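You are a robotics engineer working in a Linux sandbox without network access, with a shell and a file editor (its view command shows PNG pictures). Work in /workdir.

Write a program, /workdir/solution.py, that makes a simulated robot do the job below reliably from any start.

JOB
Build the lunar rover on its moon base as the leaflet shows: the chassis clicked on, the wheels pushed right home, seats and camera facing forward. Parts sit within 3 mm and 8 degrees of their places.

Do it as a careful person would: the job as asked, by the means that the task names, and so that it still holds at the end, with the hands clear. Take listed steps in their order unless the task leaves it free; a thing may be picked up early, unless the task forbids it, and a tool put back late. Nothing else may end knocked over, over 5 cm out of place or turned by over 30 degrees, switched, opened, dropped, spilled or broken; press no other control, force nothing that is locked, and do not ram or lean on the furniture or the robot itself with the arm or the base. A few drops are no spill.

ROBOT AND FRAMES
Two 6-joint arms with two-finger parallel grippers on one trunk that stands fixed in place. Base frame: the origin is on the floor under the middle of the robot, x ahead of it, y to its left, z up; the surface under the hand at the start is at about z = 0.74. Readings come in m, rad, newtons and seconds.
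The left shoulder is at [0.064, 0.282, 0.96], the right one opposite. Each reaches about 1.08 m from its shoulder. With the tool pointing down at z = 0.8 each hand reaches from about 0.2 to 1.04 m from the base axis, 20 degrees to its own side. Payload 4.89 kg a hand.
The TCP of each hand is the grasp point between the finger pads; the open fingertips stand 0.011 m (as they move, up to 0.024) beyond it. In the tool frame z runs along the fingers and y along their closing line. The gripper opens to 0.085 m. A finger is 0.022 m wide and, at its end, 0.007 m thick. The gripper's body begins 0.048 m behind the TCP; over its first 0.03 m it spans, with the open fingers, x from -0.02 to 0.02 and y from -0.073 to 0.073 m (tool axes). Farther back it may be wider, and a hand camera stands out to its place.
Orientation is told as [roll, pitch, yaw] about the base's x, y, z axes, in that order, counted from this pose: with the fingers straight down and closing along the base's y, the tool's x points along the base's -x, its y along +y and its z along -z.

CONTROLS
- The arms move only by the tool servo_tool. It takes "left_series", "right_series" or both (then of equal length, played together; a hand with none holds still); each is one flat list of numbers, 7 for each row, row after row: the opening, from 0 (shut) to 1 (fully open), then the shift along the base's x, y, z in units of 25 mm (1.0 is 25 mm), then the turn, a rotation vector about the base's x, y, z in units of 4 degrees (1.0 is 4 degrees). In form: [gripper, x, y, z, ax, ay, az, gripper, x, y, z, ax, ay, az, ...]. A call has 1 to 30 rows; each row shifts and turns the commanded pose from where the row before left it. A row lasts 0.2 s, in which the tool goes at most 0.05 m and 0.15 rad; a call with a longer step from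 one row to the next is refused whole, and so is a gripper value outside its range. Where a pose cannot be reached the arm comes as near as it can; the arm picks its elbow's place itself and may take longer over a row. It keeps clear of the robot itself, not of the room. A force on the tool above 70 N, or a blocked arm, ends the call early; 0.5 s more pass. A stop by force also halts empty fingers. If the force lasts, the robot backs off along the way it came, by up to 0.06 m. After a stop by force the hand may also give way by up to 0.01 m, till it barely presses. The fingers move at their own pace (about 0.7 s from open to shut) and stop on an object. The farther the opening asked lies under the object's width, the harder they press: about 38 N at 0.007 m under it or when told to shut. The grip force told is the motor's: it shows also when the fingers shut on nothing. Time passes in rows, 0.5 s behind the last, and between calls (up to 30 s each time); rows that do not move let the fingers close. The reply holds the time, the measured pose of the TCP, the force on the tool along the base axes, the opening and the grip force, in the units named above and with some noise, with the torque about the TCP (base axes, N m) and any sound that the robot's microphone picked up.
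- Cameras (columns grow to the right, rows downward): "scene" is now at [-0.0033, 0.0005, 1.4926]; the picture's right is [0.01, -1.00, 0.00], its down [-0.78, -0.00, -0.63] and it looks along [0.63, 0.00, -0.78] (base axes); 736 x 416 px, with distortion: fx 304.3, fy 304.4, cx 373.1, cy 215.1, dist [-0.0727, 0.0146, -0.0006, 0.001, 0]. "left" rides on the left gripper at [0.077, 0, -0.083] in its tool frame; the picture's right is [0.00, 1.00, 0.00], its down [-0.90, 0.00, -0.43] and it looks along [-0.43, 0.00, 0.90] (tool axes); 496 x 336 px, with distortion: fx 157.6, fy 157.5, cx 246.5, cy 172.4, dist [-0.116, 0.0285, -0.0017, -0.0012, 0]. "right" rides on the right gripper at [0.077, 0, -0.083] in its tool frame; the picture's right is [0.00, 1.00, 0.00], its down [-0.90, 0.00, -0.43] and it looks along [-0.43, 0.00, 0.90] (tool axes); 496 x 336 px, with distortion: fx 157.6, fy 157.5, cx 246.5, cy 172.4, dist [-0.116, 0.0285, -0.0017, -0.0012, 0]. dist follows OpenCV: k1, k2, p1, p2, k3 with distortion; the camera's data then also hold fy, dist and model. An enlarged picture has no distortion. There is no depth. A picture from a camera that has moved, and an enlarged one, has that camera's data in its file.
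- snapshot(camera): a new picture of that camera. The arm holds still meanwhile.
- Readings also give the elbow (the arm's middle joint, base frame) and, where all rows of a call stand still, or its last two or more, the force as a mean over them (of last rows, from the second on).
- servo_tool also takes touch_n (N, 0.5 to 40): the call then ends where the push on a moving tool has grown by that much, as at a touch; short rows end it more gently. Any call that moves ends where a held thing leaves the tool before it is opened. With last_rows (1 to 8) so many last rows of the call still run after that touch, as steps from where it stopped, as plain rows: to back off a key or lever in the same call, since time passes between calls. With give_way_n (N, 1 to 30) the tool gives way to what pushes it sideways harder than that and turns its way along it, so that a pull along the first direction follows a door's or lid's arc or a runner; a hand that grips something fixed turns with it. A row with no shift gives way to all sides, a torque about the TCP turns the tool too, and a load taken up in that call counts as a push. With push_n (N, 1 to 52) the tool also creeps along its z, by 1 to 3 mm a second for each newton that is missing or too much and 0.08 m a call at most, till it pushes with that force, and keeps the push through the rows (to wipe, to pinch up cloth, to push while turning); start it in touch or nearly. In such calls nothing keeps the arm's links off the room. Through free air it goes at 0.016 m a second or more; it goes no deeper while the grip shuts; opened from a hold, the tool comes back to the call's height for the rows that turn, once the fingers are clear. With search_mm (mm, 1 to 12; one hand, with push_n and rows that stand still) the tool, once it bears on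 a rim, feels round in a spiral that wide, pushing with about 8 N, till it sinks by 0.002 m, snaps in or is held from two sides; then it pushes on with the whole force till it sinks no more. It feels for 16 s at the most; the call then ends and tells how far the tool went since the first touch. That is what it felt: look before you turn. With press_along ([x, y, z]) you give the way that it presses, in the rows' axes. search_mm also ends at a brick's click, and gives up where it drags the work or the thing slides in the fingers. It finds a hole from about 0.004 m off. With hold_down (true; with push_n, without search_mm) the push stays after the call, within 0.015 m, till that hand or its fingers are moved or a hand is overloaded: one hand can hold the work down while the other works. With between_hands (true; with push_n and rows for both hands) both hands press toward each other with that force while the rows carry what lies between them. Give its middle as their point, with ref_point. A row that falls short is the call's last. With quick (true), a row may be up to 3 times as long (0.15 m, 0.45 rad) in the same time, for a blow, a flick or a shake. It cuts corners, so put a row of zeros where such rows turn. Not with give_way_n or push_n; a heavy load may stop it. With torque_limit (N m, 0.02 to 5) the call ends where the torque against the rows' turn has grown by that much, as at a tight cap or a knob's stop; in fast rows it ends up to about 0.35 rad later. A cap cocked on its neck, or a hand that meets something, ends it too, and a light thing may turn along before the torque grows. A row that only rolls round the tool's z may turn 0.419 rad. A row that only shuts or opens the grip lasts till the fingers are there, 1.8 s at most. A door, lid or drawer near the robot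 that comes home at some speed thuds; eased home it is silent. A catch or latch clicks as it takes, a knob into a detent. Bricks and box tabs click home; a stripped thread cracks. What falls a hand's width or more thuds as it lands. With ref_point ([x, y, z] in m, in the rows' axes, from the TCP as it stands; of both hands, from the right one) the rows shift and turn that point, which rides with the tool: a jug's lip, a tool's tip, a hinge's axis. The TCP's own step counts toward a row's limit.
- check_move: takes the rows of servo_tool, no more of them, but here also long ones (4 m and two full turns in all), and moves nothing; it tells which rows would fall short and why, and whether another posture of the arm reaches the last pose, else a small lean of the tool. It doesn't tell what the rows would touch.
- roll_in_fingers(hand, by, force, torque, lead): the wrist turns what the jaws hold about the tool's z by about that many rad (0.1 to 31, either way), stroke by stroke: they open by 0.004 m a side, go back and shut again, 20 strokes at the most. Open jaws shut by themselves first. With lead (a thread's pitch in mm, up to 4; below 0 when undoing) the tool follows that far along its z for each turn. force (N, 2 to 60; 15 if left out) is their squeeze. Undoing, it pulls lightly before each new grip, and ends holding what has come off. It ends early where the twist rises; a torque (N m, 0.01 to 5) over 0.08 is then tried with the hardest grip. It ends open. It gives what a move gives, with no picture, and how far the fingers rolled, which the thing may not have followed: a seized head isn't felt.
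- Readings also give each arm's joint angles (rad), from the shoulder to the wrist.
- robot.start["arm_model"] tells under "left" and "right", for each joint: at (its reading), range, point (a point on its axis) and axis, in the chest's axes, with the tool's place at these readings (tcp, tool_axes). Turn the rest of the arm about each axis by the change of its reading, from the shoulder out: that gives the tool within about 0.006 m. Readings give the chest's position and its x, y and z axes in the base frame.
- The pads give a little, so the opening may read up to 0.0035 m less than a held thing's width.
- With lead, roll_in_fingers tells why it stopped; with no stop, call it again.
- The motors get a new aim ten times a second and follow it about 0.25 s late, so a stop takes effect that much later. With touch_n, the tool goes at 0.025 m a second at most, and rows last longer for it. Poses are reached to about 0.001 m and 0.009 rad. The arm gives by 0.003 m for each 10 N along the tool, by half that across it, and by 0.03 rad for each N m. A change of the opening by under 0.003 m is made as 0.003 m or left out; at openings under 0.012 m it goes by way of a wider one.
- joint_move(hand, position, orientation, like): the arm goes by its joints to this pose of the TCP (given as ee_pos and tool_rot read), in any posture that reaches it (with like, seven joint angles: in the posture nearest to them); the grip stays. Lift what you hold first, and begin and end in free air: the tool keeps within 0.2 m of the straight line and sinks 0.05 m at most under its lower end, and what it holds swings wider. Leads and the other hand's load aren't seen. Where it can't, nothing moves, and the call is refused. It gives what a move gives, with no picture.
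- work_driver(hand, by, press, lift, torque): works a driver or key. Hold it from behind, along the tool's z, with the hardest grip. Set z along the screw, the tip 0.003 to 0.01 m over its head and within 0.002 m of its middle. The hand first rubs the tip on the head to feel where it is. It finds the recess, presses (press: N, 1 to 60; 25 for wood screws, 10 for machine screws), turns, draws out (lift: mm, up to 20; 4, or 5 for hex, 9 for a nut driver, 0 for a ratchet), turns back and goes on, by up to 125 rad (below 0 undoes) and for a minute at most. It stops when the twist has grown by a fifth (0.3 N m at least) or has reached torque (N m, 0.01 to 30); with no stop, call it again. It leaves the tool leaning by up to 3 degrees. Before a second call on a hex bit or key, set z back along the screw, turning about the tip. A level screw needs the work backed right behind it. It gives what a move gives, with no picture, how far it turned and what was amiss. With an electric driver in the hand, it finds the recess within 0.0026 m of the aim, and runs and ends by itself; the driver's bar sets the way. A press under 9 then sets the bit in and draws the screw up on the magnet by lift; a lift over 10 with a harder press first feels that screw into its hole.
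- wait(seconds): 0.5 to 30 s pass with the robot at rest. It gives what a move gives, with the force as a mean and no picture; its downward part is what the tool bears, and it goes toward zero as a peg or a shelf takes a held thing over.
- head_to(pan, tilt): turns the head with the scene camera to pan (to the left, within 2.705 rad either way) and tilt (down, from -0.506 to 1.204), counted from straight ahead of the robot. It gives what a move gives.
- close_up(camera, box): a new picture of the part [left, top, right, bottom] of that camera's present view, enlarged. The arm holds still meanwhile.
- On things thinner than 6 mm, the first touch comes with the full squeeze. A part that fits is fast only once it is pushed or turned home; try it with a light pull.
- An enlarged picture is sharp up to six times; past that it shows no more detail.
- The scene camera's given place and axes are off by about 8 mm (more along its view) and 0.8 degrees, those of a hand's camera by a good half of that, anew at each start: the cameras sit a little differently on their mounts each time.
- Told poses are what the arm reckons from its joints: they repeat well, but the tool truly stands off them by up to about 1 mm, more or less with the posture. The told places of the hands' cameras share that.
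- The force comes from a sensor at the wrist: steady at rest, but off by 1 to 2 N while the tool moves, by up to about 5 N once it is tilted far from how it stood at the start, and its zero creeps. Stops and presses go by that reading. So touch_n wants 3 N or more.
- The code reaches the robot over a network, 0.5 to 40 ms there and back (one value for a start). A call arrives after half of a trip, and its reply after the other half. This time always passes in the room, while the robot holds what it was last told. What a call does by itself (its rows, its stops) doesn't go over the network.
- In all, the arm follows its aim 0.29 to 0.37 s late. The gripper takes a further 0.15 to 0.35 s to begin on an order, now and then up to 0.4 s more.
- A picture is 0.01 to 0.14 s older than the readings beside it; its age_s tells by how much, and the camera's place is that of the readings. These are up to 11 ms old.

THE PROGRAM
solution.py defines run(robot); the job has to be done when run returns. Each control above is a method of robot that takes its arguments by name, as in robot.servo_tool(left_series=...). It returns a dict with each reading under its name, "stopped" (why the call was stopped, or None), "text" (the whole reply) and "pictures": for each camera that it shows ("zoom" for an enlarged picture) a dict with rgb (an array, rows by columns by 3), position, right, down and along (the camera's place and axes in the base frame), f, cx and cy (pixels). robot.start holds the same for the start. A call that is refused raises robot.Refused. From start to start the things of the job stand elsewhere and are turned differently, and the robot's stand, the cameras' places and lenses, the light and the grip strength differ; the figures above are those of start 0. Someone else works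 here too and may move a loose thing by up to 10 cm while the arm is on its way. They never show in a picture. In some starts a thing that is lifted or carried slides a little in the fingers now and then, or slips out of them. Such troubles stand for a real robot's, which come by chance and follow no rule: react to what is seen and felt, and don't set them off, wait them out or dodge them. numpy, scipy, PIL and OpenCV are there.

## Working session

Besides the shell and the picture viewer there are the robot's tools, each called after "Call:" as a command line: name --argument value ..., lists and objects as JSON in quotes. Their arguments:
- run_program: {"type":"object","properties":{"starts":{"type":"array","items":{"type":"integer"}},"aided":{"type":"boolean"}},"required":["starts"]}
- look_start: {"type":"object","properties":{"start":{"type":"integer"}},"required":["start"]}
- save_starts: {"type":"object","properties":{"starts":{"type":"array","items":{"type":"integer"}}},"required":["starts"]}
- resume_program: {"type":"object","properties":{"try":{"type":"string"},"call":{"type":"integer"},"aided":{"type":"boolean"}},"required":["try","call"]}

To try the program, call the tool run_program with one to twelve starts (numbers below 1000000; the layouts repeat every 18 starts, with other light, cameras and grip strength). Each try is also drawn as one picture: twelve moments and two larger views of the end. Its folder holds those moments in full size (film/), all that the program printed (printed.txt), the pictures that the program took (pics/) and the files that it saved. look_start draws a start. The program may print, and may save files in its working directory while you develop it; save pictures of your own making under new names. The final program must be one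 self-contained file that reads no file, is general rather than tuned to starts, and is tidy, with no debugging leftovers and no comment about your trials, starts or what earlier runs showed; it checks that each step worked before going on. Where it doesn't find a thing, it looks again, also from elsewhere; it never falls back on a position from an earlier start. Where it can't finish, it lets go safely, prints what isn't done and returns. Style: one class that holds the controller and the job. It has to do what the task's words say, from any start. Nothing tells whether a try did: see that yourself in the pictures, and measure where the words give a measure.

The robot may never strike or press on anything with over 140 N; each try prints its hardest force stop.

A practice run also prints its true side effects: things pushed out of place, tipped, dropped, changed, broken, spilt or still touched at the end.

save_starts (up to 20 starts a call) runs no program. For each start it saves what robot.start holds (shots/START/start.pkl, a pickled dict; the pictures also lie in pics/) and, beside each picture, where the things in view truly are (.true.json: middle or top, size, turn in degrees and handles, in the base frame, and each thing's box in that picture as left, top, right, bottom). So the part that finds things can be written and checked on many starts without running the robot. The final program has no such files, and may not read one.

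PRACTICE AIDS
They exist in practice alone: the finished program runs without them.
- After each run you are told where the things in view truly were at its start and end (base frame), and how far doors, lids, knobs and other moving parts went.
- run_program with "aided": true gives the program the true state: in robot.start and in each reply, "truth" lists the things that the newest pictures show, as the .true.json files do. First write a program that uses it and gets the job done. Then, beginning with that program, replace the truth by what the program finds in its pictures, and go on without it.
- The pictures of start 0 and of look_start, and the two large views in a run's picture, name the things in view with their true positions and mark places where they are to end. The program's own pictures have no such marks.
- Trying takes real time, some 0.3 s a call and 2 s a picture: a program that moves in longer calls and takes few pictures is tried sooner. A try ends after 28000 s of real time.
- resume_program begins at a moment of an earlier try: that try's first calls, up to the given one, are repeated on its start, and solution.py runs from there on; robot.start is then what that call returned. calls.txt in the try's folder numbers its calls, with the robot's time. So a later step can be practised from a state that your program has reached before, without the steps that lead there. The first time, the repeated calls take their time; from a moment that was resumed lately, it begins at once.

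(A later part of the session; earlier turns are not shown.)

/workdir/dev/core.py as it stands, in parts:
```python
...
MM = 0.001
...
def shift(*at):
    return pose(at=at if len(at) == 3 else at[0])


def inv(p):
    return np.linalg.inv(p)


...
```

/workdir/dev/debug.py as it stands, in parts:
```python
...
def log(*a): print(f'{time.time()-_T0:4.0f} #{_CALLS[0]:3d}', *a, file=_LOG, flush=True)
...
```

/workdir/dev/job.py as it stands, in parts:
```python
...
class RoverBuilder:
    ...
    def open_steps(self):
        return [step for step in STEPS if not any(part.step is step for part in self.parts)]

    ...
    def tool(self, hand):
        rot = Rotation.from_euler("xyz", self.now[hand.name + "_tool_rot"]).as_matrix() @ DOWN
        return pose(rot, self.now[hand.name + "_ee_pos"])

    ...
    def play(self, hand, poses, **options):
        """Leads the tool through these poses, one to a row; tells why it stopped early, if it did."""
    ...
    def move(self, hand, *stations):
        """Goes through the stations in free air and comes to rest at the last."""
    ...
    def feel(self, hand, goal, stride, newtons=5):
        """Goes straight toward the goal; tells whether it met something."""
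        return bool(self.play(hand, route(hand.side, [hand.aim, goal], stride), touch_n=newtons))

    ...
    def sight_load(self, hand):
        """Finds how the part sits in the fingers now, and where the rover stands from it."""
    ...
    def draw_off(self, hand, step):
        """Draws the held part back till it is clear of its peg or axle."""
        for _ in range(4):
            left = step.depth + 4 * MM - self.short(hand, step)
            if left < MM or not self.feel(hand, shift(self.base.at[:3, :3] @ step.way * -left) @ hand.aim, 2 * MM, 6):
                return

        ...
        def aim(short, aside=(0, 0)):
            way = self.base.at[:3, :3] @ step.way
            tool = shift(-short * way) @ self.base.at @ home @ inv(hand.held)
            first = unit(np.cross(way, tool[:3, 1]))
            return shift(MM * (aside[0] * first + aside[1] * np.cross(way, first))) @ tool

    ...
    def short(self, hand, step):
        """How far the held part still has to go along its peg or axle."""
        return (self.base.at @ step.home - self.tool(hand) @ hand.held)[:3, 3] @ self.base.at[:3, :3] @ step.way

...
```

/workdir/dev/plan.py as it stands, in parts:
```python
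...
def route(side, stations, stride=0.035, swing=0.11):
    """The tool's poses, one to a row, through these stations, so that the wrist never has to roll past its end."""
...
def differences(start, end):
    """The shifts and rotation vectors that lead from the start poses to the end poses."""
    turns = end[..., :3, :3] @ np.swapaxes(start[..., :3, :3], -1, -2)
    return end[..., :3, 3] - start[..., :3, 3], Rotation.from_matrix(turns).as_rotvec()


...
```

```bash
cd /workdir/dev; sed -n 300,560p job.py; cat debug.py build.py mkexp.py e1.py rv.py lg.sh ed.py
```

```text
            self.lose(part)
            return False
        part.at, part.views = found.at, views
        return True

    def searches(self, kind):
        """Looks for a part in ever more thorough ways, pausing after each."""
        yield
        for _ in range(3):
            self.survey()
            yield
        for part in self.loose():
            if not part.views:
                self.examine(part)
        self.survey()
        yield
        last = [part.last for part in self.missing(kind) if part.last is not None]
        tiles = carry(self.mat.at, np.array([(x, y, 0) for x in (0, -0.35, 0.35) for y in (-0.1, 0.1)]))
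        for point, bearing in [*itertools.product([*last, centre(self.base)], (-80, 80)), *zip(tiles, [0] * 6)]:
            self.spot(self.look(self.hand_near(point), np.r_[point[:2], TABLE], bearing, 70, 0.3, 0.14))
            yield

    def find(self, step):
        """The loose part, examined, that is to go on in this step."""
        for _ in self.searches(step.kind):
            home = (self.base.at @ step.home)[:3, 3]
            for part in sorted(self.loose(), key=lambda part: np.linalg.norm(centre(part) - home)):
                if part.kind == step.kind and (part.views or self.examine(part)):
                    return part
        raise Impasse(f"the {step.kind} can't be found")

    def sight_rover(self, views, point):
        """Corrects the rover's place by these views."""
        model = assembly([self.base, *self.built()], point)
        changes = np.concatenate([fit(model, np.eye(4), views, MM * np.array(grains), LEVEL)
                                  for grains in ([0.5], [1, 0.5], [2.5, 1, 0.5])])
        scores = support(model, changes, views, 0.5 * MM)
        if scores.max() < 0.45:
            raise Setback("the rover isn't where it was")
        self.move_rover(changes[scores.argmax()])

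    def sight_load(self, hand):
        """Finds how the part sits in the fingers now, and where the rover stands from it."""
        model = hand.load.model
        point = carry(self.tool(hand) @ hand.held, model.middle[None])[0] - 0.008 * EZ
        near, wide = (self.snap(hand, point, half_size) for half_size in (max(0.04, 2 * model.size), 0.115))
        at = in_fingers(model, near.tool @ hand.held, *self.screen([near], self.built()))
        if at is None:
            raise Setback(f"the {hand.load.kind} sits wrongly in the fingers")
        hand.held = inv(near.tool) @ at
        self.sight_rover(self.screen([near, wide], [Record(kind=hand.load.kind, model=model, at=at)]), point)

    def in_place(self, part, views):
        """Whether the views show a part of the rover at its home."""
        self.screen(views, self.things(but=part))
        at = fit(part.model, part.at, views, [MM, 0.5 * MM], LEVEL if len(views) == 1 else ANYHOW)[0]
        way, turned = apart(part.kind, at, part.at)
        return way < 1.8 * MM and turned < 5 and support(part.model, at, views, 0.5 * MM)[0] > 0.4

    def review(self):
        """Looks the rover over, and counts as loose again what isn't in its place."""
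        point = carry(self.base.at, 0.06 * EZ[None])[0]
        hand = self.hand_near(point)
        views = [self.look(hand, point, bearing, dip, 0.25, 0.12) for bearing, dip in ((-70, 55), (0, 85), (70, 55))]
        self.sight_rover(self.screen(views, []), point)
        for step in STEPS[:0:-1]:
            for part in self.built():
                if part.step is step and not any(p.step.on == step.name for p in self.built()):
                    part.step = step if self.in_place(part, views) else None

    # ------------------------------------------------------------ handling

    def take(self, part, way):
        """Grips a part gently, as planned, and lifts it."""
        hand, model = self.hands[way.side], part.model
        self.grip(hand, way.width + PICK_SPARE)
        self.travel(hand, way.pick @ shift(0, 0, -0.05))
        views, part.views = self.screen([*part.views, self.closely(hand, part)], self.things(but=part)), []
        at = settle(self.room(but=part), part.kind, fit(model, part.at, views, [MM, 0.5 * MM])[0])
        at, score = realign(model, at, views[-1], 0.2)
        if apart(part.kind, at, part.at)[0] > 4 * MM or score < 0.35:
            raise Setback(f"the {part.kind} isn't where it was")
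        pick, part.at = at @ inv(part.at) @ way.pick, at
        if self.feel(hand, pick @ shift(0, 0, -0.045), 4 * MM) or self.feel(hand, pick, 3 * MM):
            raise Setback(f"the fingers met something on the way to the {part.kind}")
        self.move(hand, pick)
        self.grip(hand, way.width - SQUEEZE)
        if not self.holds(hand) or self.now[hand.name + "_width"] > way.width + 2 * MM:
            raise Setback(f"the fingers didn't close on the {part.kind}")
        view, = self.screen([self.closely(hand, part)], self.things(but=part))
        part.at = view.tool @ shift((inv(view.tool) @ pick)[:3, 3] * [1, 0, 1]) @ way.held
        at, score = realign(model, part.at, view, 0.2)
        hand.load, hand.held = part, inv(view.tool) @ (at if score > 0.4 else part.at)
        self.mistaken.clear()
        for step in STEPS:
            distance, turned = apart(part.kind, part.at, self.base.at @ step.home)
            if step.kind == part.kind and distance < step.depth + 4 * MM and turned < 20:
                self.draw_off(hand, step)
        if self.feel(hand, shift(0, 0, 0.015) @ hand.aim, 5 * MM, 10):
            self.back_off(hand)
            raise Setback(f"the {part.kind} is caught")

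    def draw_off(self, hand, step):
        """Draws the held part back till it is clear of its peg or axle."""
        for _ in range(4):
            left = step.depth + 4 * MM - self.short(hand, step)
            if left < MM or not self.feel(hand, shift(self.base.at[:3, :3] @ step.way * -left) @ hand.aim, 2 * MM, 6):
                return

    def put_down(self, hand, goal=None):
        """Lowers the held part onto the mat, to the goal pose or else just as it is held, and lets go."""
        if goal is None:
            at = self.tool(hand) @ hand.held
            goal = resting(hand.load.model, at[None, :3, :3], free_spot(self.room(), at[:3, 3]))[0]
        tool = goal @ inv(hand.held)
        self.travel(hand, shift(0, 0, 0.025) @ tool)
        self.feel(hand, shift(0, 0, -0.01) @ tool, 2 * MM, 4)
        self.back_off(hand)

    def push_on(self, hand, step, home):
        """Brings the held part to its peg or axle and pushes it home (a pose in the base's frame)."""
        def aim(short, aside=(0, 0)):
            way = self.base.at[:3, :3] @ step.way
            tool = shift(-short * way) @ self.base.at @ home @ inv(hand.held)
            first = unit(np.cross(way, tool[:3, 1]))
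            return shift(MM * (aside[0] * first + aside[1] * np.cross(way, first))) @ tool

        self.travel(hand, shift(0, 0, 0.04) @ aim(step.depth + 4 * MM))
        self.sight_load(hand)
        self.move(hand, shift(0, 0, 0.035) @ aim(step.depth + 4 * MM))
        if self.feel(hand, aim(step.depth + 4 * MM), 4 * MM):
            raise Setback(f"the {step.name} met something on its way to the rover")
        for aside in PROBES:
            self.sight_load(hand)
            self.move(hand, aim(step.depth + 2.5 * MM, aside))
            if self.push(hand, step):
                return
            self.draw_off(hand, step)
        raise Setback(f"the {step.name} doesn't go home")

    def short(self, hand, step):
        """How far the held part still has to go along its peg or axle."""
        return (self.base.at @ step.home - self.tool(hand) @ hand.held)[:3, 3] @ self.base.at[:3, :3] @ step.way

    def push(self, hand, step):
        """Pushes the held part on gently, anew after each touch, till it goes no farther; tells whether it is home."""
        way = self.base.at[:3, :3] @ step.way
        for _ in range(8):
            before = self.short(hand, step)
            if not self.feel(hand, shift((before + 5 * MM) * way) @ hand.aim, 1.2 * MM, 4.5):
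                return False
            if before - self.short(hand, step) < 0.4 * MM:
                break
        return abs(self.short(hand, step)) < 2.5 * MM

    def click(self, hand):
        """Presses the chassis down with shut fingers till it clicks onto the base."""
        top, spots_x = (0.052, (-0.008, 0.03)) if len(self.built()) <= 5 else (0.082, (-0.026,))
        self.grip(hand, 0.0)
        for x, newtons in itertools.product(spots_x, (30, 45)):
            tools = self.base.at @ pose(postures([EZ], 180) @ DOWN, (x, 0, top + fingertip(0)))
            tool = tools[np.abs(roll(hand.side, tools)).argmin()]
            self.travel(hand, shift(0, 0, 0.02) @ tool)
            if self.feel(hand, shift(0, 0, -0.035) @ tool, 3 * MM):
                self.play(hand, [hand.aim] * 8, push_n=newtons)
            self.move(hand, shift(0, 0, 0.045) @ tool)
            if self.clicked:
                return
        raise Setback("the chassis doesn't click")

    # ------------------------------------------------------------ the job

    def build(self, step):
        """Puts a step's part on the rover, or first lays it down so that it can be taken in a way that fits there."""
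        part, home = self.find(step), self.base.at @ step.home
        distance, turned = apart(part.kind, part.at, home)
        if distance < 1.5 * MM and turned < 4:
            part.at, part.views, part.step = home, [], step
            return
        for other in self.loose():
            gap = np.linalg.norm(centre(other) - centre(part)) - 1.6 * (other.model.size + part.model.size)
            if not other.views and gap < 0.03 and not self.examine(other):
                self.survey()
                return
        room = self.room(but=part)
        run_up = self.base.at[:3, :3] @ step.way * -(step.depth + 5 * MM)
        ways = transfers(room, part.kind, part.at, equals(part.kind, home), run_up)
        if not ways or ways[0].cost > 6 and not part.laid:
            if part.laid < 5 and (detours := layings(room, part.kind, part.at)):
                self.take(part, detours[0])
                self.put_down(self.hands[detours[0].side], detours[0].goal)
                part.laid += 1
                return
        if not ways:
            raise Impasse(f"the {part.kind} can't be gripped where it lies")
        hand = self.hands[ways[0].side]
        goal = inv(self.base.at) @ ways[0].goal
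        self.take(part, ways[0])
        self.push_on(hand, step, goal)
        self.back_off(hand)
        part.at, part.step = self.base.at @ step.home, step
        try:
            views = self.screen([self.closely(hand, part), self.snap(hand, centre(part), 0.13)], [])
            self.sight_rover(views, centre(part))
            if not self.in_place(part, views[:1]):
                raise Setback(f"the {step.name} isn't in its place")
        except Setback:
            part.step = None
            raise

    def let_go(self):
        """Puts down what is held, and draws the hands back from what they are near."""
        for hand in self.hands.values():
            if hand.load:
                self.feel(hand, shift(0, 0, 0.02) @ hand.aim, 5 * MM, 10)
                self.put_down(hand)
            elif self.base and clearance(self.room(), gripper(hand.opening), hand.aim[None])[0] < 0.012:
                self.back_off(hand)

    def work(self):
        """Goes through the leaflet's steps, and after a setback looks everything over before it goes on."""
        self.let_go()
        self.survey()
        if self.built():
            self.review()
        while True:
            if self.built() and not self.clicked:
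                self.click(self.hand_near(centre(self.base)))
            if steps := self.open_steps():
                self.build(steps[0])
            else:
                self.review()
                if not self.open_steps():
                    return

    def run(self):
        for _ in range(self.MOST_SETBACKS):
            try:
                self.work()
                break
            except (Setback, self.robot.Refused) as trouble:
                print("Setback:", trouble)
            except Impasse as trouble:
                print("Giving up:", trouble)
                break
        for wind_up in (self.let_go, self.let_go, *(functools.partial(self.park, hand) for hand in self.hands.values())):
            with contextlib.suppress(Setback, self.robot.Refused):
                wind_up()
        undone = [step.name for step in self.open_steps()] + ["the chassis' click"] * (not self.clicked)
        print("Not done: " + ", ".join(undone) if undone else "The rover is built.")


def run(robot):
    RoverBuilder(robot).run()
from job import *
import pickle, time, traceback, resource
np.set_printoptions(precision=2, suppress=True, linewidth=200)
_LOG = open('log.txt', 'w'); _T0 = time.time(); _VIEWS = []; _ME = []
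def log(*a): print(f'{time.time()-_T0:4.0f} #{_CALLS[0]:3d}', *a, file=_LOG, flush=True)
_CALLS = [0]; _TRUTH = [None]
class _Robot:
    def __init__(s, r): s.r = r; s.start = r.start; s.Refused = r.Refused
    def __getattr__(s, n):
        def f(**k):
            out = getattr(s.r, n)(**k); _CALLS[0] += 1
            if out.get('truth'): _TRUTH[0] = out['truth']
            extra = [l for l in out['text'].split('\n') if n == 'servo_tool' and l and not l.startswith(('t:', 'left_', 'right_', 'chest', 'head', 'left joints', 'right joints', 'truth'))]
            if extra and not (len(extra) == 1 and 'changed by as much' in extra[0]): log('   >', str(extra)[:330])
            return out
        return f
def _wrap(owner, name, after):
    fn = getattr(owner, name) if owner else globals()[name]
    def w(*a, **k):
        t = time.time(); r = fn(*a, **k); after(r, time.time() - t, *a, **k); return r
    setattr(owner, name, w) if owner else globals().__setitem__(name, w)
_KIND = dict(block='battery')
_MID = dict(seat=[0,0,19.5],console=[4,0,15],camera=[-6.5,0,19],chest=[0,0,10],battery=[0,0,15],roof=[0,0,7],mast=[0,0,36],dish=[0,0,15.5],wheel=[0,0,0],chassis=[0,0,12],base=[0,0,24])
def _err(kind, at):
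    c = carry(at, np.array([_MID[kind]]) * MM)[0]
    ts = [t for t in _TRUTH[0] or [] if _KIND.get(t['name'].split()[-1], t['name'].split()[-1]) == kind]
    return f"err {np.round(min([(c - t['centre']) * 1e3 for t in ts], key=np.linalg.norm), 1)}" if ts else ''
def _name(model): return next((k for k in MODELS if MODELS[k] is model), 'rover')
B = RoverBuilder
_wrap(None, 'locate', lambda r, dt, room, kind, views, *a: len(views) > 1 and log(f' locate {kind} n{len(views)} m{r.merit:.2f} lead{r.lead:.2f} T{angle(r.at[:3,2],EZ):.0f}', centre(r) * 1e3, _err(kind, r.at), f'{dt:.1f}s'))
_wrap(None, 'find_flat', lambda r, dt, kind, *a: log(f' flat {kind} {r[1]:.2f}', r[0][:3, 3] * 1e3))
_wrap(None, 'transfers', lambda r, dt, room, kind, *a: log(f' plan {kind}', f"side{r[0].side} ax{r[0].axis} c{r[0].cost:.1f} tilt {angle(r[0].pick[:3,2],-EZ):.0f}/{angle((r[0].goal@inv(r[0].held))[:3,2],-EZ):.0f}" if r else 'NONE', f'{dt:.1f}s'))
_SUP = []
_wrap(None, 'support', lambda r, dt, m, p, *a: _SUP.append((float(r.max()), np.reshape(p, (-1, 4, 4))[r.argmax()])) or _SUP.__delitem__(slice(0, -4)))
def _inh(r, dt, model, at, view):
    tool = view.tool
    if r is None: return log(' in_fingers NONE', _SUP[-1][0])
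    c = lambda P: carry(inv(tool) @ P, model.middle[None])[0] * 1e3
    sc = _LAST[0]
    log(f' held d{np.round(c(r)-c(at),1)} r{np.degrees(tool[:3,1] @ differences(at,r)[1]):.1f} sup {sc[0]:.2f}/{sc[1:6].max():.2f}/{sc[6:].max():.2f}', _err(_name(model), r))
_LAST = [None]
_wrap(None, 'support', lambda r, dt, *a: _LAST.__setitem__(0, r))
_wrap(None, 'realign', lambda r, dt, model, at, view, up=1: up != 1 and log(f' realign d{np.round((r[0]-at)[:3,3]*1e3,1)} s{r[1]:.2f}', _err(_name(model), r[0])))
_wrap(None, 'in_fingers', _inh)
_wrap(B, 'sight_rover', lambda r, dt, s, v, p: log(f' rover d{np.round((carry(_SUP[-1][1],p[None])[0]-p)*1e3,1)[:2]} yaw{np.degrees(_SUP[-1][1][1,0]):.2f} sup {_SUP[-1][0]:.2f}', _err('base', s.base.at)))
_FIT = [None]
_wrap(None, 'fit', lambda r, dt, *a: _FIT.__setitem__(0, r[0]))
_wrap(B, 'in_place', lambda r, dt, s, part, v: log(f" in_place {part.kind} {r} d{np.round(s.base.at[:3,:3].T@(_FIT[0]-part.at)[:3,3]*1e3,1)} r{apart(part.kind,_FIT[0],part.at)[1]:.1f} sup {support(part.model,_FIT[0],v,0.5*MM)[0]:.2f}"))
B.MOST_SETBACKS = 5
_wrap(B, 'calibrate_hand', lambda r, dt, s, h: log('calib', h.name, h.mount[:3, 3] * 1e3, _err('base', s.base.at)))
_wrap(B, 'spot', lambda r, dt, s, v: log('spot', f'{dt:.0f}s', ' '.join(f"{p.kind}{'' if p.at is None else np.round(centre(p)[:2]*1e3).astype(int)}" for p in s.parts if not p.step), 'mem', resource.getrusage(0).ru_maxrss // 1000))
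_wrap(B, 'take', lambda r, dt, s, part, way: log(f" took {part.kind} w{s.now[s.hands[way.side].name+'_width']*1e3:.1f} f{s.now[s.hands[way.side].name+'_finger_force']}"))
def _play(r, dt, s, hand, poses, **o):
    if o and (r or 'push_n' in o):
        rel = (inv(s.base.at) @ s.tool(hand) @ (hand.held if hand.load else shift(0, 0, fingertip(hand.opening))))[:3, 3] * 1e3 - [0, 0, 40]
        log('  contact', *o.values(), np.round(rel, 1), 'F', np.round(s.base.at[:3, :3].T @ s.now[hand.name + '_ft_force'], 1))
_wrap(B, 'play', _play)
_b = B.build
def _build(s, step): log('STEP', step.name); return _b(s, step)
B.build = _build
_w = B.work
def _work(s):
    try: return _w(s)
    except Exception as e: log('SETBACK', repr(e), 'sup', _SUP and _SUP[-1][0], [f.name for f in traceback.extract_tb(e.__traceback__) if not f.name.startswith(('_', 'w'))]); raise
B.work = _work
_wrap(B, 'snap', lambda v, dt, s, hand, *a: _VIEWS.append(dict(call=_CALLS[0], rgb=v.rgb, f=v.f, centre=v.centre, told=v.told, camera=v.camera, tool=v.tool, opening=hand.opening, side=hand.side,
      held=hand.held if hand.load else None, load=hand.load and hand.load.kind, truth=_TRUTH[0], things=[(t.kind, t.at, bool(getattr(t, 'step', 0))) for t in s.things()])))
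def run(robot):
    me = RoverBuilder(_Robot(robot))
    try: me.run()
    finally:
        log('END', [s.name for s in me.open_steps()], 't', me.now['t']); pickle.dump(_VIEWS, open('views.pkl', 'wb'))
import sys,re
out=[]
for n in('core','find','models','plan','see','job'):
    s=open(f'/workdir/dev/{n}.py').read()
    s=re.sub(r'^from (core|find|models|plan|see) import \*\n','',s,flags=re.M).replace('from scipy import sparse\n','')
    out.append(s.strip('\n'))
s='\n\n\n'.join(out).replace('from scipy.spatial import KDTree','from scipy import sparse\nfrom scipy.spatial import KDTree')+'\n'
s=re.sub(r'\n{4,}','\n\n\n',s)
for extra in sys.argv[1:]: s+='\n\n'+re.sub(r'^from job import \*\n','',open(f'/workdir/dev/{extra}.py').read(),flags=re.M)
open('/workdir/solution.py','w').write(s); compile(s,'s','exec'); print(len(s.split('\n')),'lines')
"""python mkexp.py RUN CALL expfile : solution.py = controller restored from the recorded view at CALL + expfile's exp(me, hand)"""
import sys,pickle,glob,subprocess,numpy as np
run,call,name=sys.argv[1],int(sys.argv[2]),sys.argv[3]
V=pickle.load(open(glob.glob(f'/workdir/runs/{run}*')[0]+'/views.pkl','rb'))
v=[v for v in V if v['call']<=call][-1]
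mounts={u['side']:(np.linalg.inv(u['told'])@u['camera']).tolist() for u in V if u['call']<=call}
eyes={u['side']:(np.linalg.inv(u['tool'])@u['told']).tolist() for u in V if u['call']<=call}
st=dict(side=v['side'],opening=float(v['opening']),load=v['load'],held=None if v['held'] is None else v['held'].tolist(),things=[(k,a.tolist(),b) for k,a,b in v['things']],mounts=mounts,eyes=eyes)
start=pickle.load(open(glob.glob('/workdir/shots/0/start.pkl')[0],'rb'))
lens={n:{k:(np.asarray(x).tolist()) for k,x in p.items() if k!='rgb'}|dict(shape=p['rgb'].shape) for n,p in start['pictures'].items()}
open('_exp.py','w').write(f'''_ST={st!r}
_LENS={lens!r}
def run(robot):
    robot = _Robot(robot)
    robot.start = dict(robot.r.wait(seconds=0.5)); robot.start['pictures']={{n: dict(p, rgb=np.zeros(p['shape'],np.uint8)) for n,p in _LENS.items()}}
    me = RoverBuilder(robot); me.calibrated = me.clicked = True
    for s,h in me.hands.items(): h.mount=np.array(_ST['mounts'][s]); h.eye=np.array(_ST['eyes'][s]); h.opening=min(OPEN,me.now[h.name+'_width'])
    for k,a,b in _ST['things']:
        a=np.array(a)
        if k in('mat','base','leaflet'): setattr(me,k,Record(kind=k,model=MODELS[k],at=a))
        else:
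            p=me.missing(k)[0]; p.at=a
            if b: p.step=min([s for s in STEPS if s.kind==k],key=lambda s:np.linalg.norm((me.base.at@s.home-a)[:3,3]))
    me.table = carry(me.mat.at, np.array([(x, y, -MAT) for x in (-0.56, 0.56) for y in (-0.22, 0.33)]))
    hand=me.hands[_ST['side']]; hand.opening=_ST['opening']
    if _ST['load']: hand.load=me.missing(_ST['load'])[0]; hand.held=np.array(_ST['held']); hand.load.at=me.tool(hand)@hand.held
    try: exp(me,hand)
    finally: pickle.dump(_VIEWS, open('views.pkl', 'wb'))
'''+open(name+'.py').read())
subprocess.run(['python','build.py','debug','_exp'])
def exp(me,hand):
    RoverBuilder.play=RoverBuilder.play.__closure__[[type(c.cell_contents).__name__=='function' and c.cell_contents.__name__=='play' for c in RoverBuilder.play.__closure__].index(True)].cell_contents
    step=me.open_steps()[0]; R=me.base.at[:3,:3]; way=R@step.way
    start=hand.aim.copy()
    def rel(): return np.round((inv(me.base.at)@me.tool(hand)@hand.held-step.home)[:3,3]*1e3,1)
    def F(): return np.round(R.T@me.now[hand.name+'_ft_force'],1)
    u,v=(R[:,0],R[:,1]) if abs(way[2])>.5 else (R[:,0],R[:,2])
    def go(a,b):
        me.move(hand,shift(MM*(a*u+b*v)+way*(me.short(hand,step)-step.depth-2.5*MM)*0)@start)
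    def S1(): me.feel(hand,shift((me.short(hand,step)+5*MM)*way)@hand.aim,.6*MM,10)
    def S2(): me.play(hand,[hand.aim]*12,push_n=7,press_along=way.tolist(),give_way_n=1)
    def S3(): me.play(hand,[hand.aim]*12,push_n=7,press_along=way.tolist(),give_way_n=2)
    def S4(): me.play(hand,route(hand.side,[hand.aim,shift((me.short(hand,step)+5*MM)*way)@hand.aim],.6*MM),touch_n=8,give_way_n=1.5)
    def S5(): me.play(hand,[hand.aim]*3,push_n=8,press_along=way.tolist(),search_mm=2)
    for S in(S1,S2,S3,S4):
      for a,b in((0,0),(2,0),(1,1),(-.5,-1)):
        go(a,b); f0=F(); r0=rel(); t=me.now['t']; R0=me.tool(hand)
        me.feel(hand,shift((me.short(hand,step)+5*MM)*way)@hand.aim,1.2*MM,4.5); r1=rel(); f1=F()
        try: S()
        except me.robot.Refused as e: log('refused',e); break
        log(S.__name__,(a,b),r0,'->',r1,np.round(f1-f0,1),'->',rel(),np.round(F()-f0,1),'rot',np.round(np.degrees(differences(R0,me.tool(hand))[1]),1),f"{me.now['t']-t:.1f}s",me.now['stopped'] and me.now['stopped'][-50:])
        me.draw_off(hand,step)
      me.move(hand,start); me.sight_load(hand)
"""helpers to replay recorded hand views"""
from job import *
import pickle,glob
from mont import mont
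def load(run):
    d=glob.glob(f'/workdir/runs/{run}*')[0]
    return pickle.load(open(d+'/views.pkl','rb'))
def view(v):
    w=Record(rgb=v['rgb'],f=v['f'],centre=v['centre'],told=v['told'],camera=v['camera'],levels={},screens=[],tool=v['tool'])
    w.hand=[(Record(hulls=[planes(s) for s in fingers(v['opening'])],solids=[]),v['tool'])]
    w.screens=list(w.hand)
    return w
def overlay(v,items=None,scale=2,extra=()):
    w=view(v)
    im=cv2.resize(np.ascontiguousarray(w.rgb),None,fx=scale,fy=scale,interpolation=cv2.INTER_CUBIC)
    if items is None:
        items=[(MODELS[k],at) for k,at,_ in v['things'] if k not in('mat','leaflet')]
        if v['load']: items.append((MODELS[v['load']],v['tool']@v['held']))
    for i,(model,T) in enumerate(items):
        if not shows(w,carry(T,model.rough.points)).any(): continue
        w.screens=w.hand+[x for j,x in enumerate(items) if j!=i and shows(w,carry(x[1],x[0].rough.points)).any()]
        f=match_edges(model,T[None],level(w,T[:3,3],0),2.5)
        for uv,wt,s,m in zip(f.uv[0],f.weight[0],f.sure[0],f.miss[0]):
            if wt>0:
                p=((uv+0.5)*scale-0.5)*16
                cv2.circle(im,(int(p[0]),int(p[1])),16,(0,255,0) if s>0.4 and abs(m)<1.5 else (255,0,255),-1,cv2.LINE_AA,4)
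    cv2.putText(im,str(v['call']),(5,20),0,0.7,(255,255,0),2)
    return im
if __name__=='__main__':
    import sys
    V={v['call']:v for v in load(sys.argv[1])}
    calls=[int(c) for c in sys.argv[2].split(',')]
    sc=float(sys.argv[3]) if len(sys.argv)>3 else 1.5
    mont([overlay(V[c],scale=sc) for c in calls],2 if sc>1 else 3,'/tmp/o.png')
#!/bin/bash
grep -v " flat \| rover d" /workdir/runs/$1/log.txt | cut -c1-${2:-200}
def sub(path, old, new, count=1):
    s=open(path).read(); assert old in s, (path, old); open(path,'w').write(s.replace(old,new,count))
def between(path, start, end, new):
    s=open(path).read(); a=s.index(start); b=s.index(end,a); open(path,'w').write(s[:a]+new+s[b:])
```

```bash
cd /workdir/dev; ls ../runs | tail -12; ./lg.sh 019_start6 170 | sed -n 1,140p
```

```text
016_start0
017_start0
018_start0
018_start1
018_start3
019_start0
019_start2
019_start3
019_start4
019_start5
019_start6
020_start6
  24 # 26 calib left [ 0.12 -0.85 -0.51] err [2.1 1.2 0. ]
  38 # 40 calib right [0.35 4.48 0.09] err [-0.5  0.5  0. ]
 111 # 40 spot 71s chassis[752 360] wheel[ 519 -265] wheel[ 579 -265] wheel[ 578 -165] wheel[ 520 -165] seat[538 437] seat[570 381] console[659 330] chest[618 444] camera
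 111 # 40 STEP chassis
 118 # 41    > ['right hand out of reach, approached as far as the arm can: row 7 (row 7: joint 3 at its end (1 is at the shoulder); short by 0.024 m and 0.0 rad)']
 134 # 51  locate chassis n2 m0.66 lead0.31 T1 [757.86 362.21 760.71] err [0.9 1.2 1. ] 8.2s
 141 # 55  locate console n2 m0.79 lead0.09 T1 [659.38 330.67 764.75] err [1.5 1.7 1.8] 2.6s
 142 # 55  plan chassis side1 ax1 c1.0 tilt 1/0 0.8s
 145 # 58  realign d[0.2 0.6 0.1] s0.78 err [1.2 2.  0.1]
 149 # 63  realign d[ 0.1 -0.2 -0. ] s0.71 err [1.2 1.8 0. ]
 151 # 64  took chassis w56.1 f17.3
 159 # 68  held d[-0.2 -0.  -0.2] r0.0 sup 0.66/0.67/0.68 err [ 1.   0.1 -0.1]
 163 # 72  held d[ 0.  -0.1  0. ] r-0.0 sup 0.65/0.65/0.68 err [ 0.2 -0.4 -0.1]
 166 # 74   contact 4.5 [ 0.7 -0.4  6.3] F [ 1.5 -0.3 -0.7]
 168 # 75   contact 4.5 [ 0.7 -0.3  3.4] F [ 1.1 -0.2 -0.4]
 170 # 76   contact 4.5 [ 0.8 -0.2  2. ] F [ 0.7  0.2 -0.4]
 172 # 77   contact 4.5 [ 0.8 -0.2  1.7] F [ 0.9 -0.  -0.8]
 175 # 82  in_place chassis True d[-0.1  0.   0. ] r0.1 sup 0.67
 178 # 85   contact 5 [-8.  -0.2 12.5] F [ 0.4 -0.3  1.5]
 181 # 86    > ['heard: snap']
 181 # 86   contact 30 [-7.9 -0.1 10.8] F [-3.4 -6.9 28.7]
 183 # 89 STEP front left wheel
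 195 # 97  locate wheel n2 m0.67 lead0.32 T90 [ 579.29 -164.11  772.19] err [-0.7  0.9  0.2] 3.3s
 205 #103  locate wheel n2 m0.65 lead0.32 T90 [ 519.11 -164.25  772.67] err [-0.9  0.8  0.7] 2.7s
 210 #103  plan wheel side-1 ax1 c-0.1 tilt 0/0 5.1s
 215 #106  realign d[ 0.4 -0.2  0. ] s0.56 err [ 0.2  0.9 -0. ]
 221 #111  realign d[0.5 0.2 0.1] s0.51 err [0.7 0.1 0. ]
 222 #112  took wheel w47.5 f16.8
 226 #115  held d[ 1.1  0.  -1.6] r0.3 sup 0.56/0.61/0.93 err [-0.7 -0.3  1.6]
 230 #119  held d[-0. -0. -0.] r-0.0 sup 0.84/0.84/0.58 err [-0.5  0.5  1. ]
 234 #121   contact 4.5 [-64.5 -59.8   6.8] F [-0.4 -0.6  1. ]
 238 #122   contact 4.5 [-64.5 -47.2   7.1] F [-0.4 -0.3  0.9]
 240 #123   contact 4.5 [-64.6 -44.9   7.2] F [-0.5 -0.2  1.1]
 243 #124   contact 4.5 [-64.7 -44.1   6.9] F [ 0.4 -1.3  0.8]
 245 #125   contact 4.5 [-64.7 -44.1   6.9] F [-0.  -1.1  0.6]
 249 #130  in_place wheel False d[-1.9 -0.1  0. ] r4.9 sup 0.49
 249 #130 SETBACK Setback("the front left wheel isn't in its place") sup 0.48515573302117654 ['build']
 270 #146 spot 0s wheel[ 519 -265] wheel[ 579 -265] wheel[611  98] wheel[ 519 -164] seat[538 437] seat[570 381] console[659 331] chest[618 444] camera[610 253] battery[77
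 280 #153 STEP front left wheel
 295 #157  locate wheel n2 m0.66 lead0.31 T90 [612.18  99.34 794.74] err [1.2 1.3 1.7] 8.9s
 295 #157 STEP front right wheel
 299 #157  plan wheel side-1 ax1 c0.3 tilt 0/15 4.5s
 309 #162  realign d[ 0.7 -0.2  0.1] s0.59 err [0.1 0.3 0.1]
 315 #167  realign d[0.4 0.2 0. ] s0.64 err [0.5 0.5 0.1]
 316 #168  took wheel w47.5 f17.3
 322 #172  held d[ 0.  -0.1  0. ] r-0.0 sup 0.68/0.70/0.87 err [ 0.4 -0.1  0.2]
 328 #176  held d[-0.1 -0.1 -0.1] r-0.0 sup 0.64/0.67/0.84 err [ 0.4 -0.1 -0.1]
 337 #178   contact 4.5 [-64.5  44.1   5.6] F [-0.9  0.5 -0.1]
 339 #179   contact 4.5 [-64.5  44.1   5.6] F [-1.4  1.1  0.1]
 343 #183  in_place wheel True d[0.1 0.5 0. ] r0.2 sup 0.77
 343 #183 STEP rear left wheel
 351 #189  locate wheel n2 m0.63 lead0.29 T92 [ 580.   -263.91  772.93] err [-1.   1.1  0.9] 1.8s
 359 #193  locate wheel n2 m0.63 lead0.26 T92 [ 520.04 -264.05  772.94] err [-1.   0.9  0.9] 2.1s
 364 #193  plan wheel side-1 ax1 c-0.5 tilt 2/0 5.0s
 369 #196  realign d[0.7 0.  0.1] s0.55 err [-0.6  1.1  0.1]
 374 #201  realign d[0.3 0.2 0. ] s0.65 err [-0.3  0.1  0.2]
 376 #202  took wheel w47.9 f17.5
 379 #205  held d[ 0.8  0.  -1.2] r0.1 sup 0.69/0.71/0.90 err [-1.2 -0.1  1.2]
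 385 #209  held d[-0.   0.1 -0. ] r0.0 sup 0.77/0.76/0.77 err [-1.2  0.5  1.7]
 390 #211   contact 4.5 [ 63.9 -59.9   6.8] F [-0.7 -0.2  0.7]
 392 #212   contact 4.5 [ 63.9 -60.1   6.8] F [ 0.1 -1.   1.1]
 395 #215  held d[-0.  0. -0.] r0.0 sup 0.78/0.78/0.56 err [-0.8  0.5  2. ]
 402 #217   contact 4.5 [ 64.5 -43.9   6.9] F [-0.7 -1.5  0.2]
 405 #218   contact 4.5 [ 64.4 -43.9   6.9] F [-0.7 -1.9  0.5]
 409 #223  in_place wheel True d[-0.3 -0.2 -0. ] r0.1 sup 0.65
 409 #223 STEP rear right wheel
 413 #223  plan wheel side-1 ax1 c-0.4 tilt 2/0 4.5s
 417 #226  realign d[ 0.6 -0.1  0.1] s0.57 err [-0.4  0.7  0.1]
 421 #228   contact 5 [ 302.1 -134.7  -21.2] F [ 3.2 -0.8  0.4]
 421 #228 SETBACK Setback('the fingers met something on the way to the wheel') sup 0.5687422990590764 ['build', 'take']
 436 #244 spot 0s wheel[ 521 -264] seat[538 437] seat[570 381] console[659 331] chest[618 444] camera[610 253] battery[774 155] roof[523 -12] mast[ 719 -135] dish[ 736 -3
 448 #252  in_place wheel True d[-0.2 -0.1 -0.7] r1.1 sup 0.62
 449 #252  in_place wheel True d[ 0.3  0.1 -0.5] r0.8 sup 0.61
 449 #252  in_place wheel True d[ 0.2 -0.  -0.7] r1.4 sup 0.59
 449 #252 STEP rear right wheel
 459 #259  locate wheel n2 m0.63 lead0.28 T88 [ 520.23 -263.89  772.72] err [-0.8  1.1  0.7] 1.4s
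 462 #259  plan wheel side-1 ax1 c-0.4 tilt 2/0 3.7s
 468 #263  realign d[ 0.4 -0.1  0. ] s0.58 err [-0.4  0.8  0. ]
 473 #268  realign d[0.3 0.4 0. ] s0.62 err [-0.1  1.   0.1]
 475 #269  took wheel w47.5 f17.5
 479 #272  held d[ 1.  -0.2 -1.2] r0.4 sup 0.56/0.56/0.86 err [-0.8  0.1  1.4]
 484 #276  held d[ 0. -0.  0.] r0.0 sup 0.65/0.65/0.65 err [-0.5 -0.1  1.7]
 488 #278   contact 4.5 [64.1 59.2  6.9] F [-1.9 -0.7 -0.1]
 490 #279   contact 4.5 [64.1 59.1  6.9] F [-0.9 -0.5  0.5]
 493 #282  held d[ 0. -0.  0.] r-0.0 sup 0.68/0.68/0.68 err [-0.8  0.7  1.3]
 501 #286   contact 4.5 [64.5 60.3  5.4] F [-0.6  0.2  1.7]
 503 #287   contact 4.5 [64.5 60.1  5.6] F [-0.7  0.4  2.6]
 507 #290  held d[-0. -0. -0.] r-0.0 sup 0.66/0.65/0.66 err [-1.1  0.   1.2]
 519 #294   contact 4.5 [64.5 43.6  6.8] F [-0.1  0.8  0.6]
 521 #295   contact 4.5 [64.5 43.6  6.8] F [-0.2  0.8  0.1]
 525 #299  in_place wheel True d[-0.1  0.5  0. ] r0.2 sup 0.78
 525 #299 STEP left seat
 537 #306  locate seat n2 m0.68 lead0.23 T1 [570.68 380.29 768.99] err [0.7 1.3 2. ] 2.5s
 546 #311  locate seat n2 m0.64 lead0.36 T0 [539.38 437.56 768.6 ] err [0.4 1.6 1.6] 2.0s
 555 #317  locate chest n2 m0.75 lead0.21 T20 [618.33 444.   756.85] err [0.3 1.  0.8] 1.5s
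 556 #317  plan seat side1 ax0 c2.3 tilt 1/0 0.6s
 561 #321  realign d[-0.7 -0.5  0.1] s0.74 err [-0.1  0.8  0.6]
 565 #326  realign d[-0.7 -0.6  0.2] s0.69 err [-1.3  0.8 -0.2]
 566 #327  took seat w24.1 f17.7
 574 #332  held d[-0. -0. -0.] r-0.0 sup 0.79/0.81/0.87 err [ 2.2  0.4 -0.2]
 580 #336  held d[0.  0.1 0. ] r0.0 sup 0.83/0.83/0.85 err [ 2.5  1.6 -0.2]
 586 #338   contact 4.5 [  8.6 -14.1  17.6] F [0.7 0.7 0.7]
 588 #339   contact 4.5 [  9.  -13.9  17. ] F [ 0.9  0.7 -0.1]
 592 #340   contact 4.5 [  9.2 -13.9  11.3] F [0.1 0.7 0.8]
 594 #341   contact 4.5 [  9.2 -13.8  11.2] F [0.1 0.1 0.6]
 598 #345  in_place seat True d[-0.3 -0.2 -0. ] r0.6 sup 0.88
 598 #345 STEP right seat
 599 #345  plan seat side1 ax0 c1.3 tilt 0/0 0.2s
 603 #350  realign d[0.7 0.1 0.1] s0.75 err [1.1 1.7 0.6]
 607 #355  realign d[-0.1  0.3 -0. ] s0.74 err [ 2.   1.2 -0.4]
 609 #356  took seat w24.1 f17.4
 614 #359  held d[0.  0.1 0. ] r-0.0 sup 0.84/0.83/0.86 err [ 3.3  1.  -0.9]
 623 #363  held d[-0.1  0.  -0.1] r-0.0 sup 0.77/0.77/0.80 err [ 3.2  1.1 -0.8]
 631 #366   contact 4.5 [ 8.5 15.  17.3] F [0.4 1.7 0.8]
 633 #367   contact 4.5 [ 8.6 15.4 17. ] F [0.5 1.2 1.2]
 637 #370  held d[ 0. -0.  0.] r0.0 sup 0.79/0.79/0.81 err [ 2.5  1.3 -0.8]
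 646 #372   contact 4.5 [ 8.7 15.2 11.2] F [0.3 0.5 1. ]
 648 #373   contact 4.5 [ 8.7 15.2 11.2] F [-0.3  0.4  1.3]
 655 #377  in_place seat True d[-0.2 -0.2 -0. ] r0.5 sup 0.91
 655 #377 STEP console
 657 #377  plan console side1 ax1 c-0.6 tilt 1/0 2.4s
 661 #382  realign d[0.8 0.3 0.1] s0.87 err [2.4 2.1 0.1]
 665 #387  realign d[0.2 0.2 0.1] s0.86 err [2.6 2.4 0.1]
 667 #388  took console w30.0 f18.1
 674 #391  held d[-0.   0.2 -0. ] r-0.0 sup 0.79/0.78/0.86 err [ 0.9 -0.3 -0.1]
 681 #396  held d[-0.  -0.3 -0. ] r0.0 sup 0.76/0.75/0.80 err [ 0.7 -0.6 -0.3]
 688 #398   contact 4.5 [-25.6   0.9  18.2] F [1.3 0.4 0.9]
 690 #399   contact 4.5 [-25.2   0.9  17.9] F [0.9 0.7 0.4]
 692 #402  held d[ 0. -0.  0.] r0.0 sup 0.73/0.73/0.78 err [ 0.6 -0.7  0.1]
 700 #405   contact 4.5 [-24.4   0.6  17.6] F [-0.5  0.4  0.9]
 702 #406   contact 4.5 [-24.4   0.6  17.5] F [-0.2  0.4  0.8]
 704 #409  held d[ 0. -0.  0.] r-0.0 sup 0.71/0.71/0.74 err [ 0.8 -0.6 -0.7]
 709 #411   contact 4.5 [-27.4   0.5  19.4] F [0.2 0.3 1. ]
 711 #412   contact 4.5 [-27.4   0.5  19.4] F [0.4 0.6 1.1]
 715 #415  held d[-0.   0.1 -0. ] r-0.0 sup 0.76/0.76/0.84 err [ 0.5 -0.9 -0.4]
 722 #417   contact 4.5 [-26.   -0.6  18.1] F [0.7 0.8 0.6]
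 724 #418   contact 4.5 [-25.5  -0.2  17.7] F [1.  0.9 0.9]
 727 #421  held d[ 0. -0.  0.] r-0.0 sup 0.75/0.75/0.77 err [ 0.4 -1.  -0.2]
 733 #423   contact 4.5 [-25.7   1.5  18.1] F [ 0.4 -0.1 -0. ]
 735 #424   contact 4.5 [-25.7   1.4  18. ] F [ 0.1 -0.1  0.2]
```

```bash
cd /workdir/dev; cat > e2.py <<'EOF'
def exp(me,hand):
    RoverBuilder.play=RoverBuilder.play.__closure__[[type(c.cell_contents).__name__=='function' and c.cell_contents.__name__=='play' for c in RoverBuilder.play.__closure__].index(True)].cell_contents
    step=me.open_steps()[0]; R=me.base.at[:3,:3]; way=R@step.way
    start=hand.aim.copy()
    def rel(): return np.round((inv(me.base.at)@me.tool(hand)@hand.held-step.home)[:3,3]*1e3,1)
    def F(): return np.round(R.T@me.now[hand.name+'_ft_force'],1)
    u,v=(R[:,0],R[:,1]) if abs(way[2])>.5 else (R[:,0],R[:,2])
    def go(a,b):
        me.move(hand,shift(MM*(a*u+b*v))@start)
    def S2(): me.play(hand,[hand.aim]*12,push_n=6,press_along=way.tolist(),give_way_n=1)
    def S4(): me.play(hand,route(hand.side,[hand.aim,shift((me.short(hand,step)+5*MM)*way)@hand.aim],.6*MM),touch_n=7,give_way_n=1.5)
    for S in(S2,S4):
      for a,b in((0,0),(1.2,0),(0,-1.5),(-1,.5),(0,-2.5),(2.2,-1)):
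        go(a,b); f0=F(); r0=rel(); t=me.now['t']; R0=me.tool(hand)
        me.feel(hand,shift((me.short(hand,step)+5*MM)*way)@hand.aim,1.2*MM,4.5); r1=rel(); f1=F()
        for k in range(3):
            b4=me.short(hand,step)
            try: S()
            except me.robot.Refused as e: log('refused',e); break
            log(S.__name__,(a,b),r0,'->',r1,np.round(f1-f0,1),'->',rel(),np.round(F()-f0,1),'rot',np.round(np.degrees(differences(R0,me.tool(hand))[1]),1),f"{me.now['t']-t:.1f}s",me.now['stopped'] and me.now['stopped'][-50:])
            if b4-me.short(hand,step)<.4*MM: break
        me.draw_off(hand,step)
        me.move(hand,start); me.sight_load(hand)
EOF
python mkexp.py 019_start6 119 e2; sed -n 115,125p ../runs/019_start6/calls.txt | cut -c1-150
```

```text
1720 lines
115 227.0 s close_up
116 228.7 s servo_tool
117 231.1 s servo_tool
118 231.2 s close_up
119 231.2 s close_up
120 232.9 s servo_tool
121 234.7 s servo_tool
122 238.1 s servo_tool
123 239.5 s servo_tool
124 241.0 s servo_tool
125 242.2 s servo_tool
```

Call:
resume_program --try "019_start6" --call 120 --aided true

```text
start 6: the program ran to its end; ended at 464 s after 128 calls; force stops 0; side effects: rv wheel1 is still touched; picture: runs/021_start6/film.png
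truly, at the start (base frame, m): moon base middle [0.654, 0.034, 0.772], turned -90.0 degrees; rover wheel middle [0.52, -0.165, 0.772], turned -90.0 degrees; rover wheel middle [0.58, -0.165, 0.772], turned -90.0 degrees; rover wheel middle [0.521, -0.265, 0.772], turned -90.0 degrees; rover wheel middle [0.581, -0.265, 0.772], turned -90.0 degrees; rover seat middle [0.57, 0.379, 0.767], turned 125.0 degrees; rover seat middle [0.539, 0.436, 0.767], turned -80.0 degrees; control console middle [0.658, 0.329, 0.763], turned 28.0 degrees; sample chest middle [0.618, 0.442, 0.756], turned -179.0 degrees; rover camera middle [0.611, 0.253, 0.767], turned 157.0 degrees; battery block middle [0.776, 0.155, 0.763], turned -7.0 degrees; solar roof middle [0.522, -0.012, 0.755], turned -132.0 degrees; aerial mast middle [0.718, -0.134, 0.784], turned 14.0 degrees; aerial dish middle [0.737, -0.305, 0.763], turned -134.0 degrees; rover chassis middle [0.757, 0.361, 0.76], turned 86.0 degrees; rover board middle [0.634, 0.034, 0.748], turned -90.0 degrees
truly, at the end (base frame, m): moon base middle [0.643, 0.038, 0.772], turned -85.0 degrees; rover wheel middle [0.521, -0.165, 0.772], turned -90.0 degrees; rover wheel middle [0.592, 0.098, 0.794], turned -89.0 degrees; rover wheel middle [0.521, -0.265, 0.772], turned -90.0 degrees; rover wheel middle [0.581, -0.265, 0.772], turned -90.0 degrees; rover seat middle [0.571, 0.379, 0.767], turned 125.0 degrees; rover seat middle [0.539, 0.436, 0.767], turned -80.0 degrees; control console middle [0.659, 0.329, 0.763], turned 28.0 degrees; sample chest middle [0.618, 0.443, 0.755], turned -180.0 degrees; rover camera middle [0.612, 0.253, 0.767], turned 157.0 degrees; battery block middle [0.777, 0.155, 0.763], turned -7.0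 degrees; solar roof middle [0.523, -0.012, 0.755], turned -132.0 degrees; aerial mast middle [0.719, -0.134, 0.784], turned 14.0 degrees; aerial dish middle [0.737, -0.305, 0.763], turned -134.0 degrees; rover chassis middle [0.643, 0.038, 0.8], turned -85.0 degrees; rover board middle [0.635, 0.034, 0.748], turned -90.0 degrees
```

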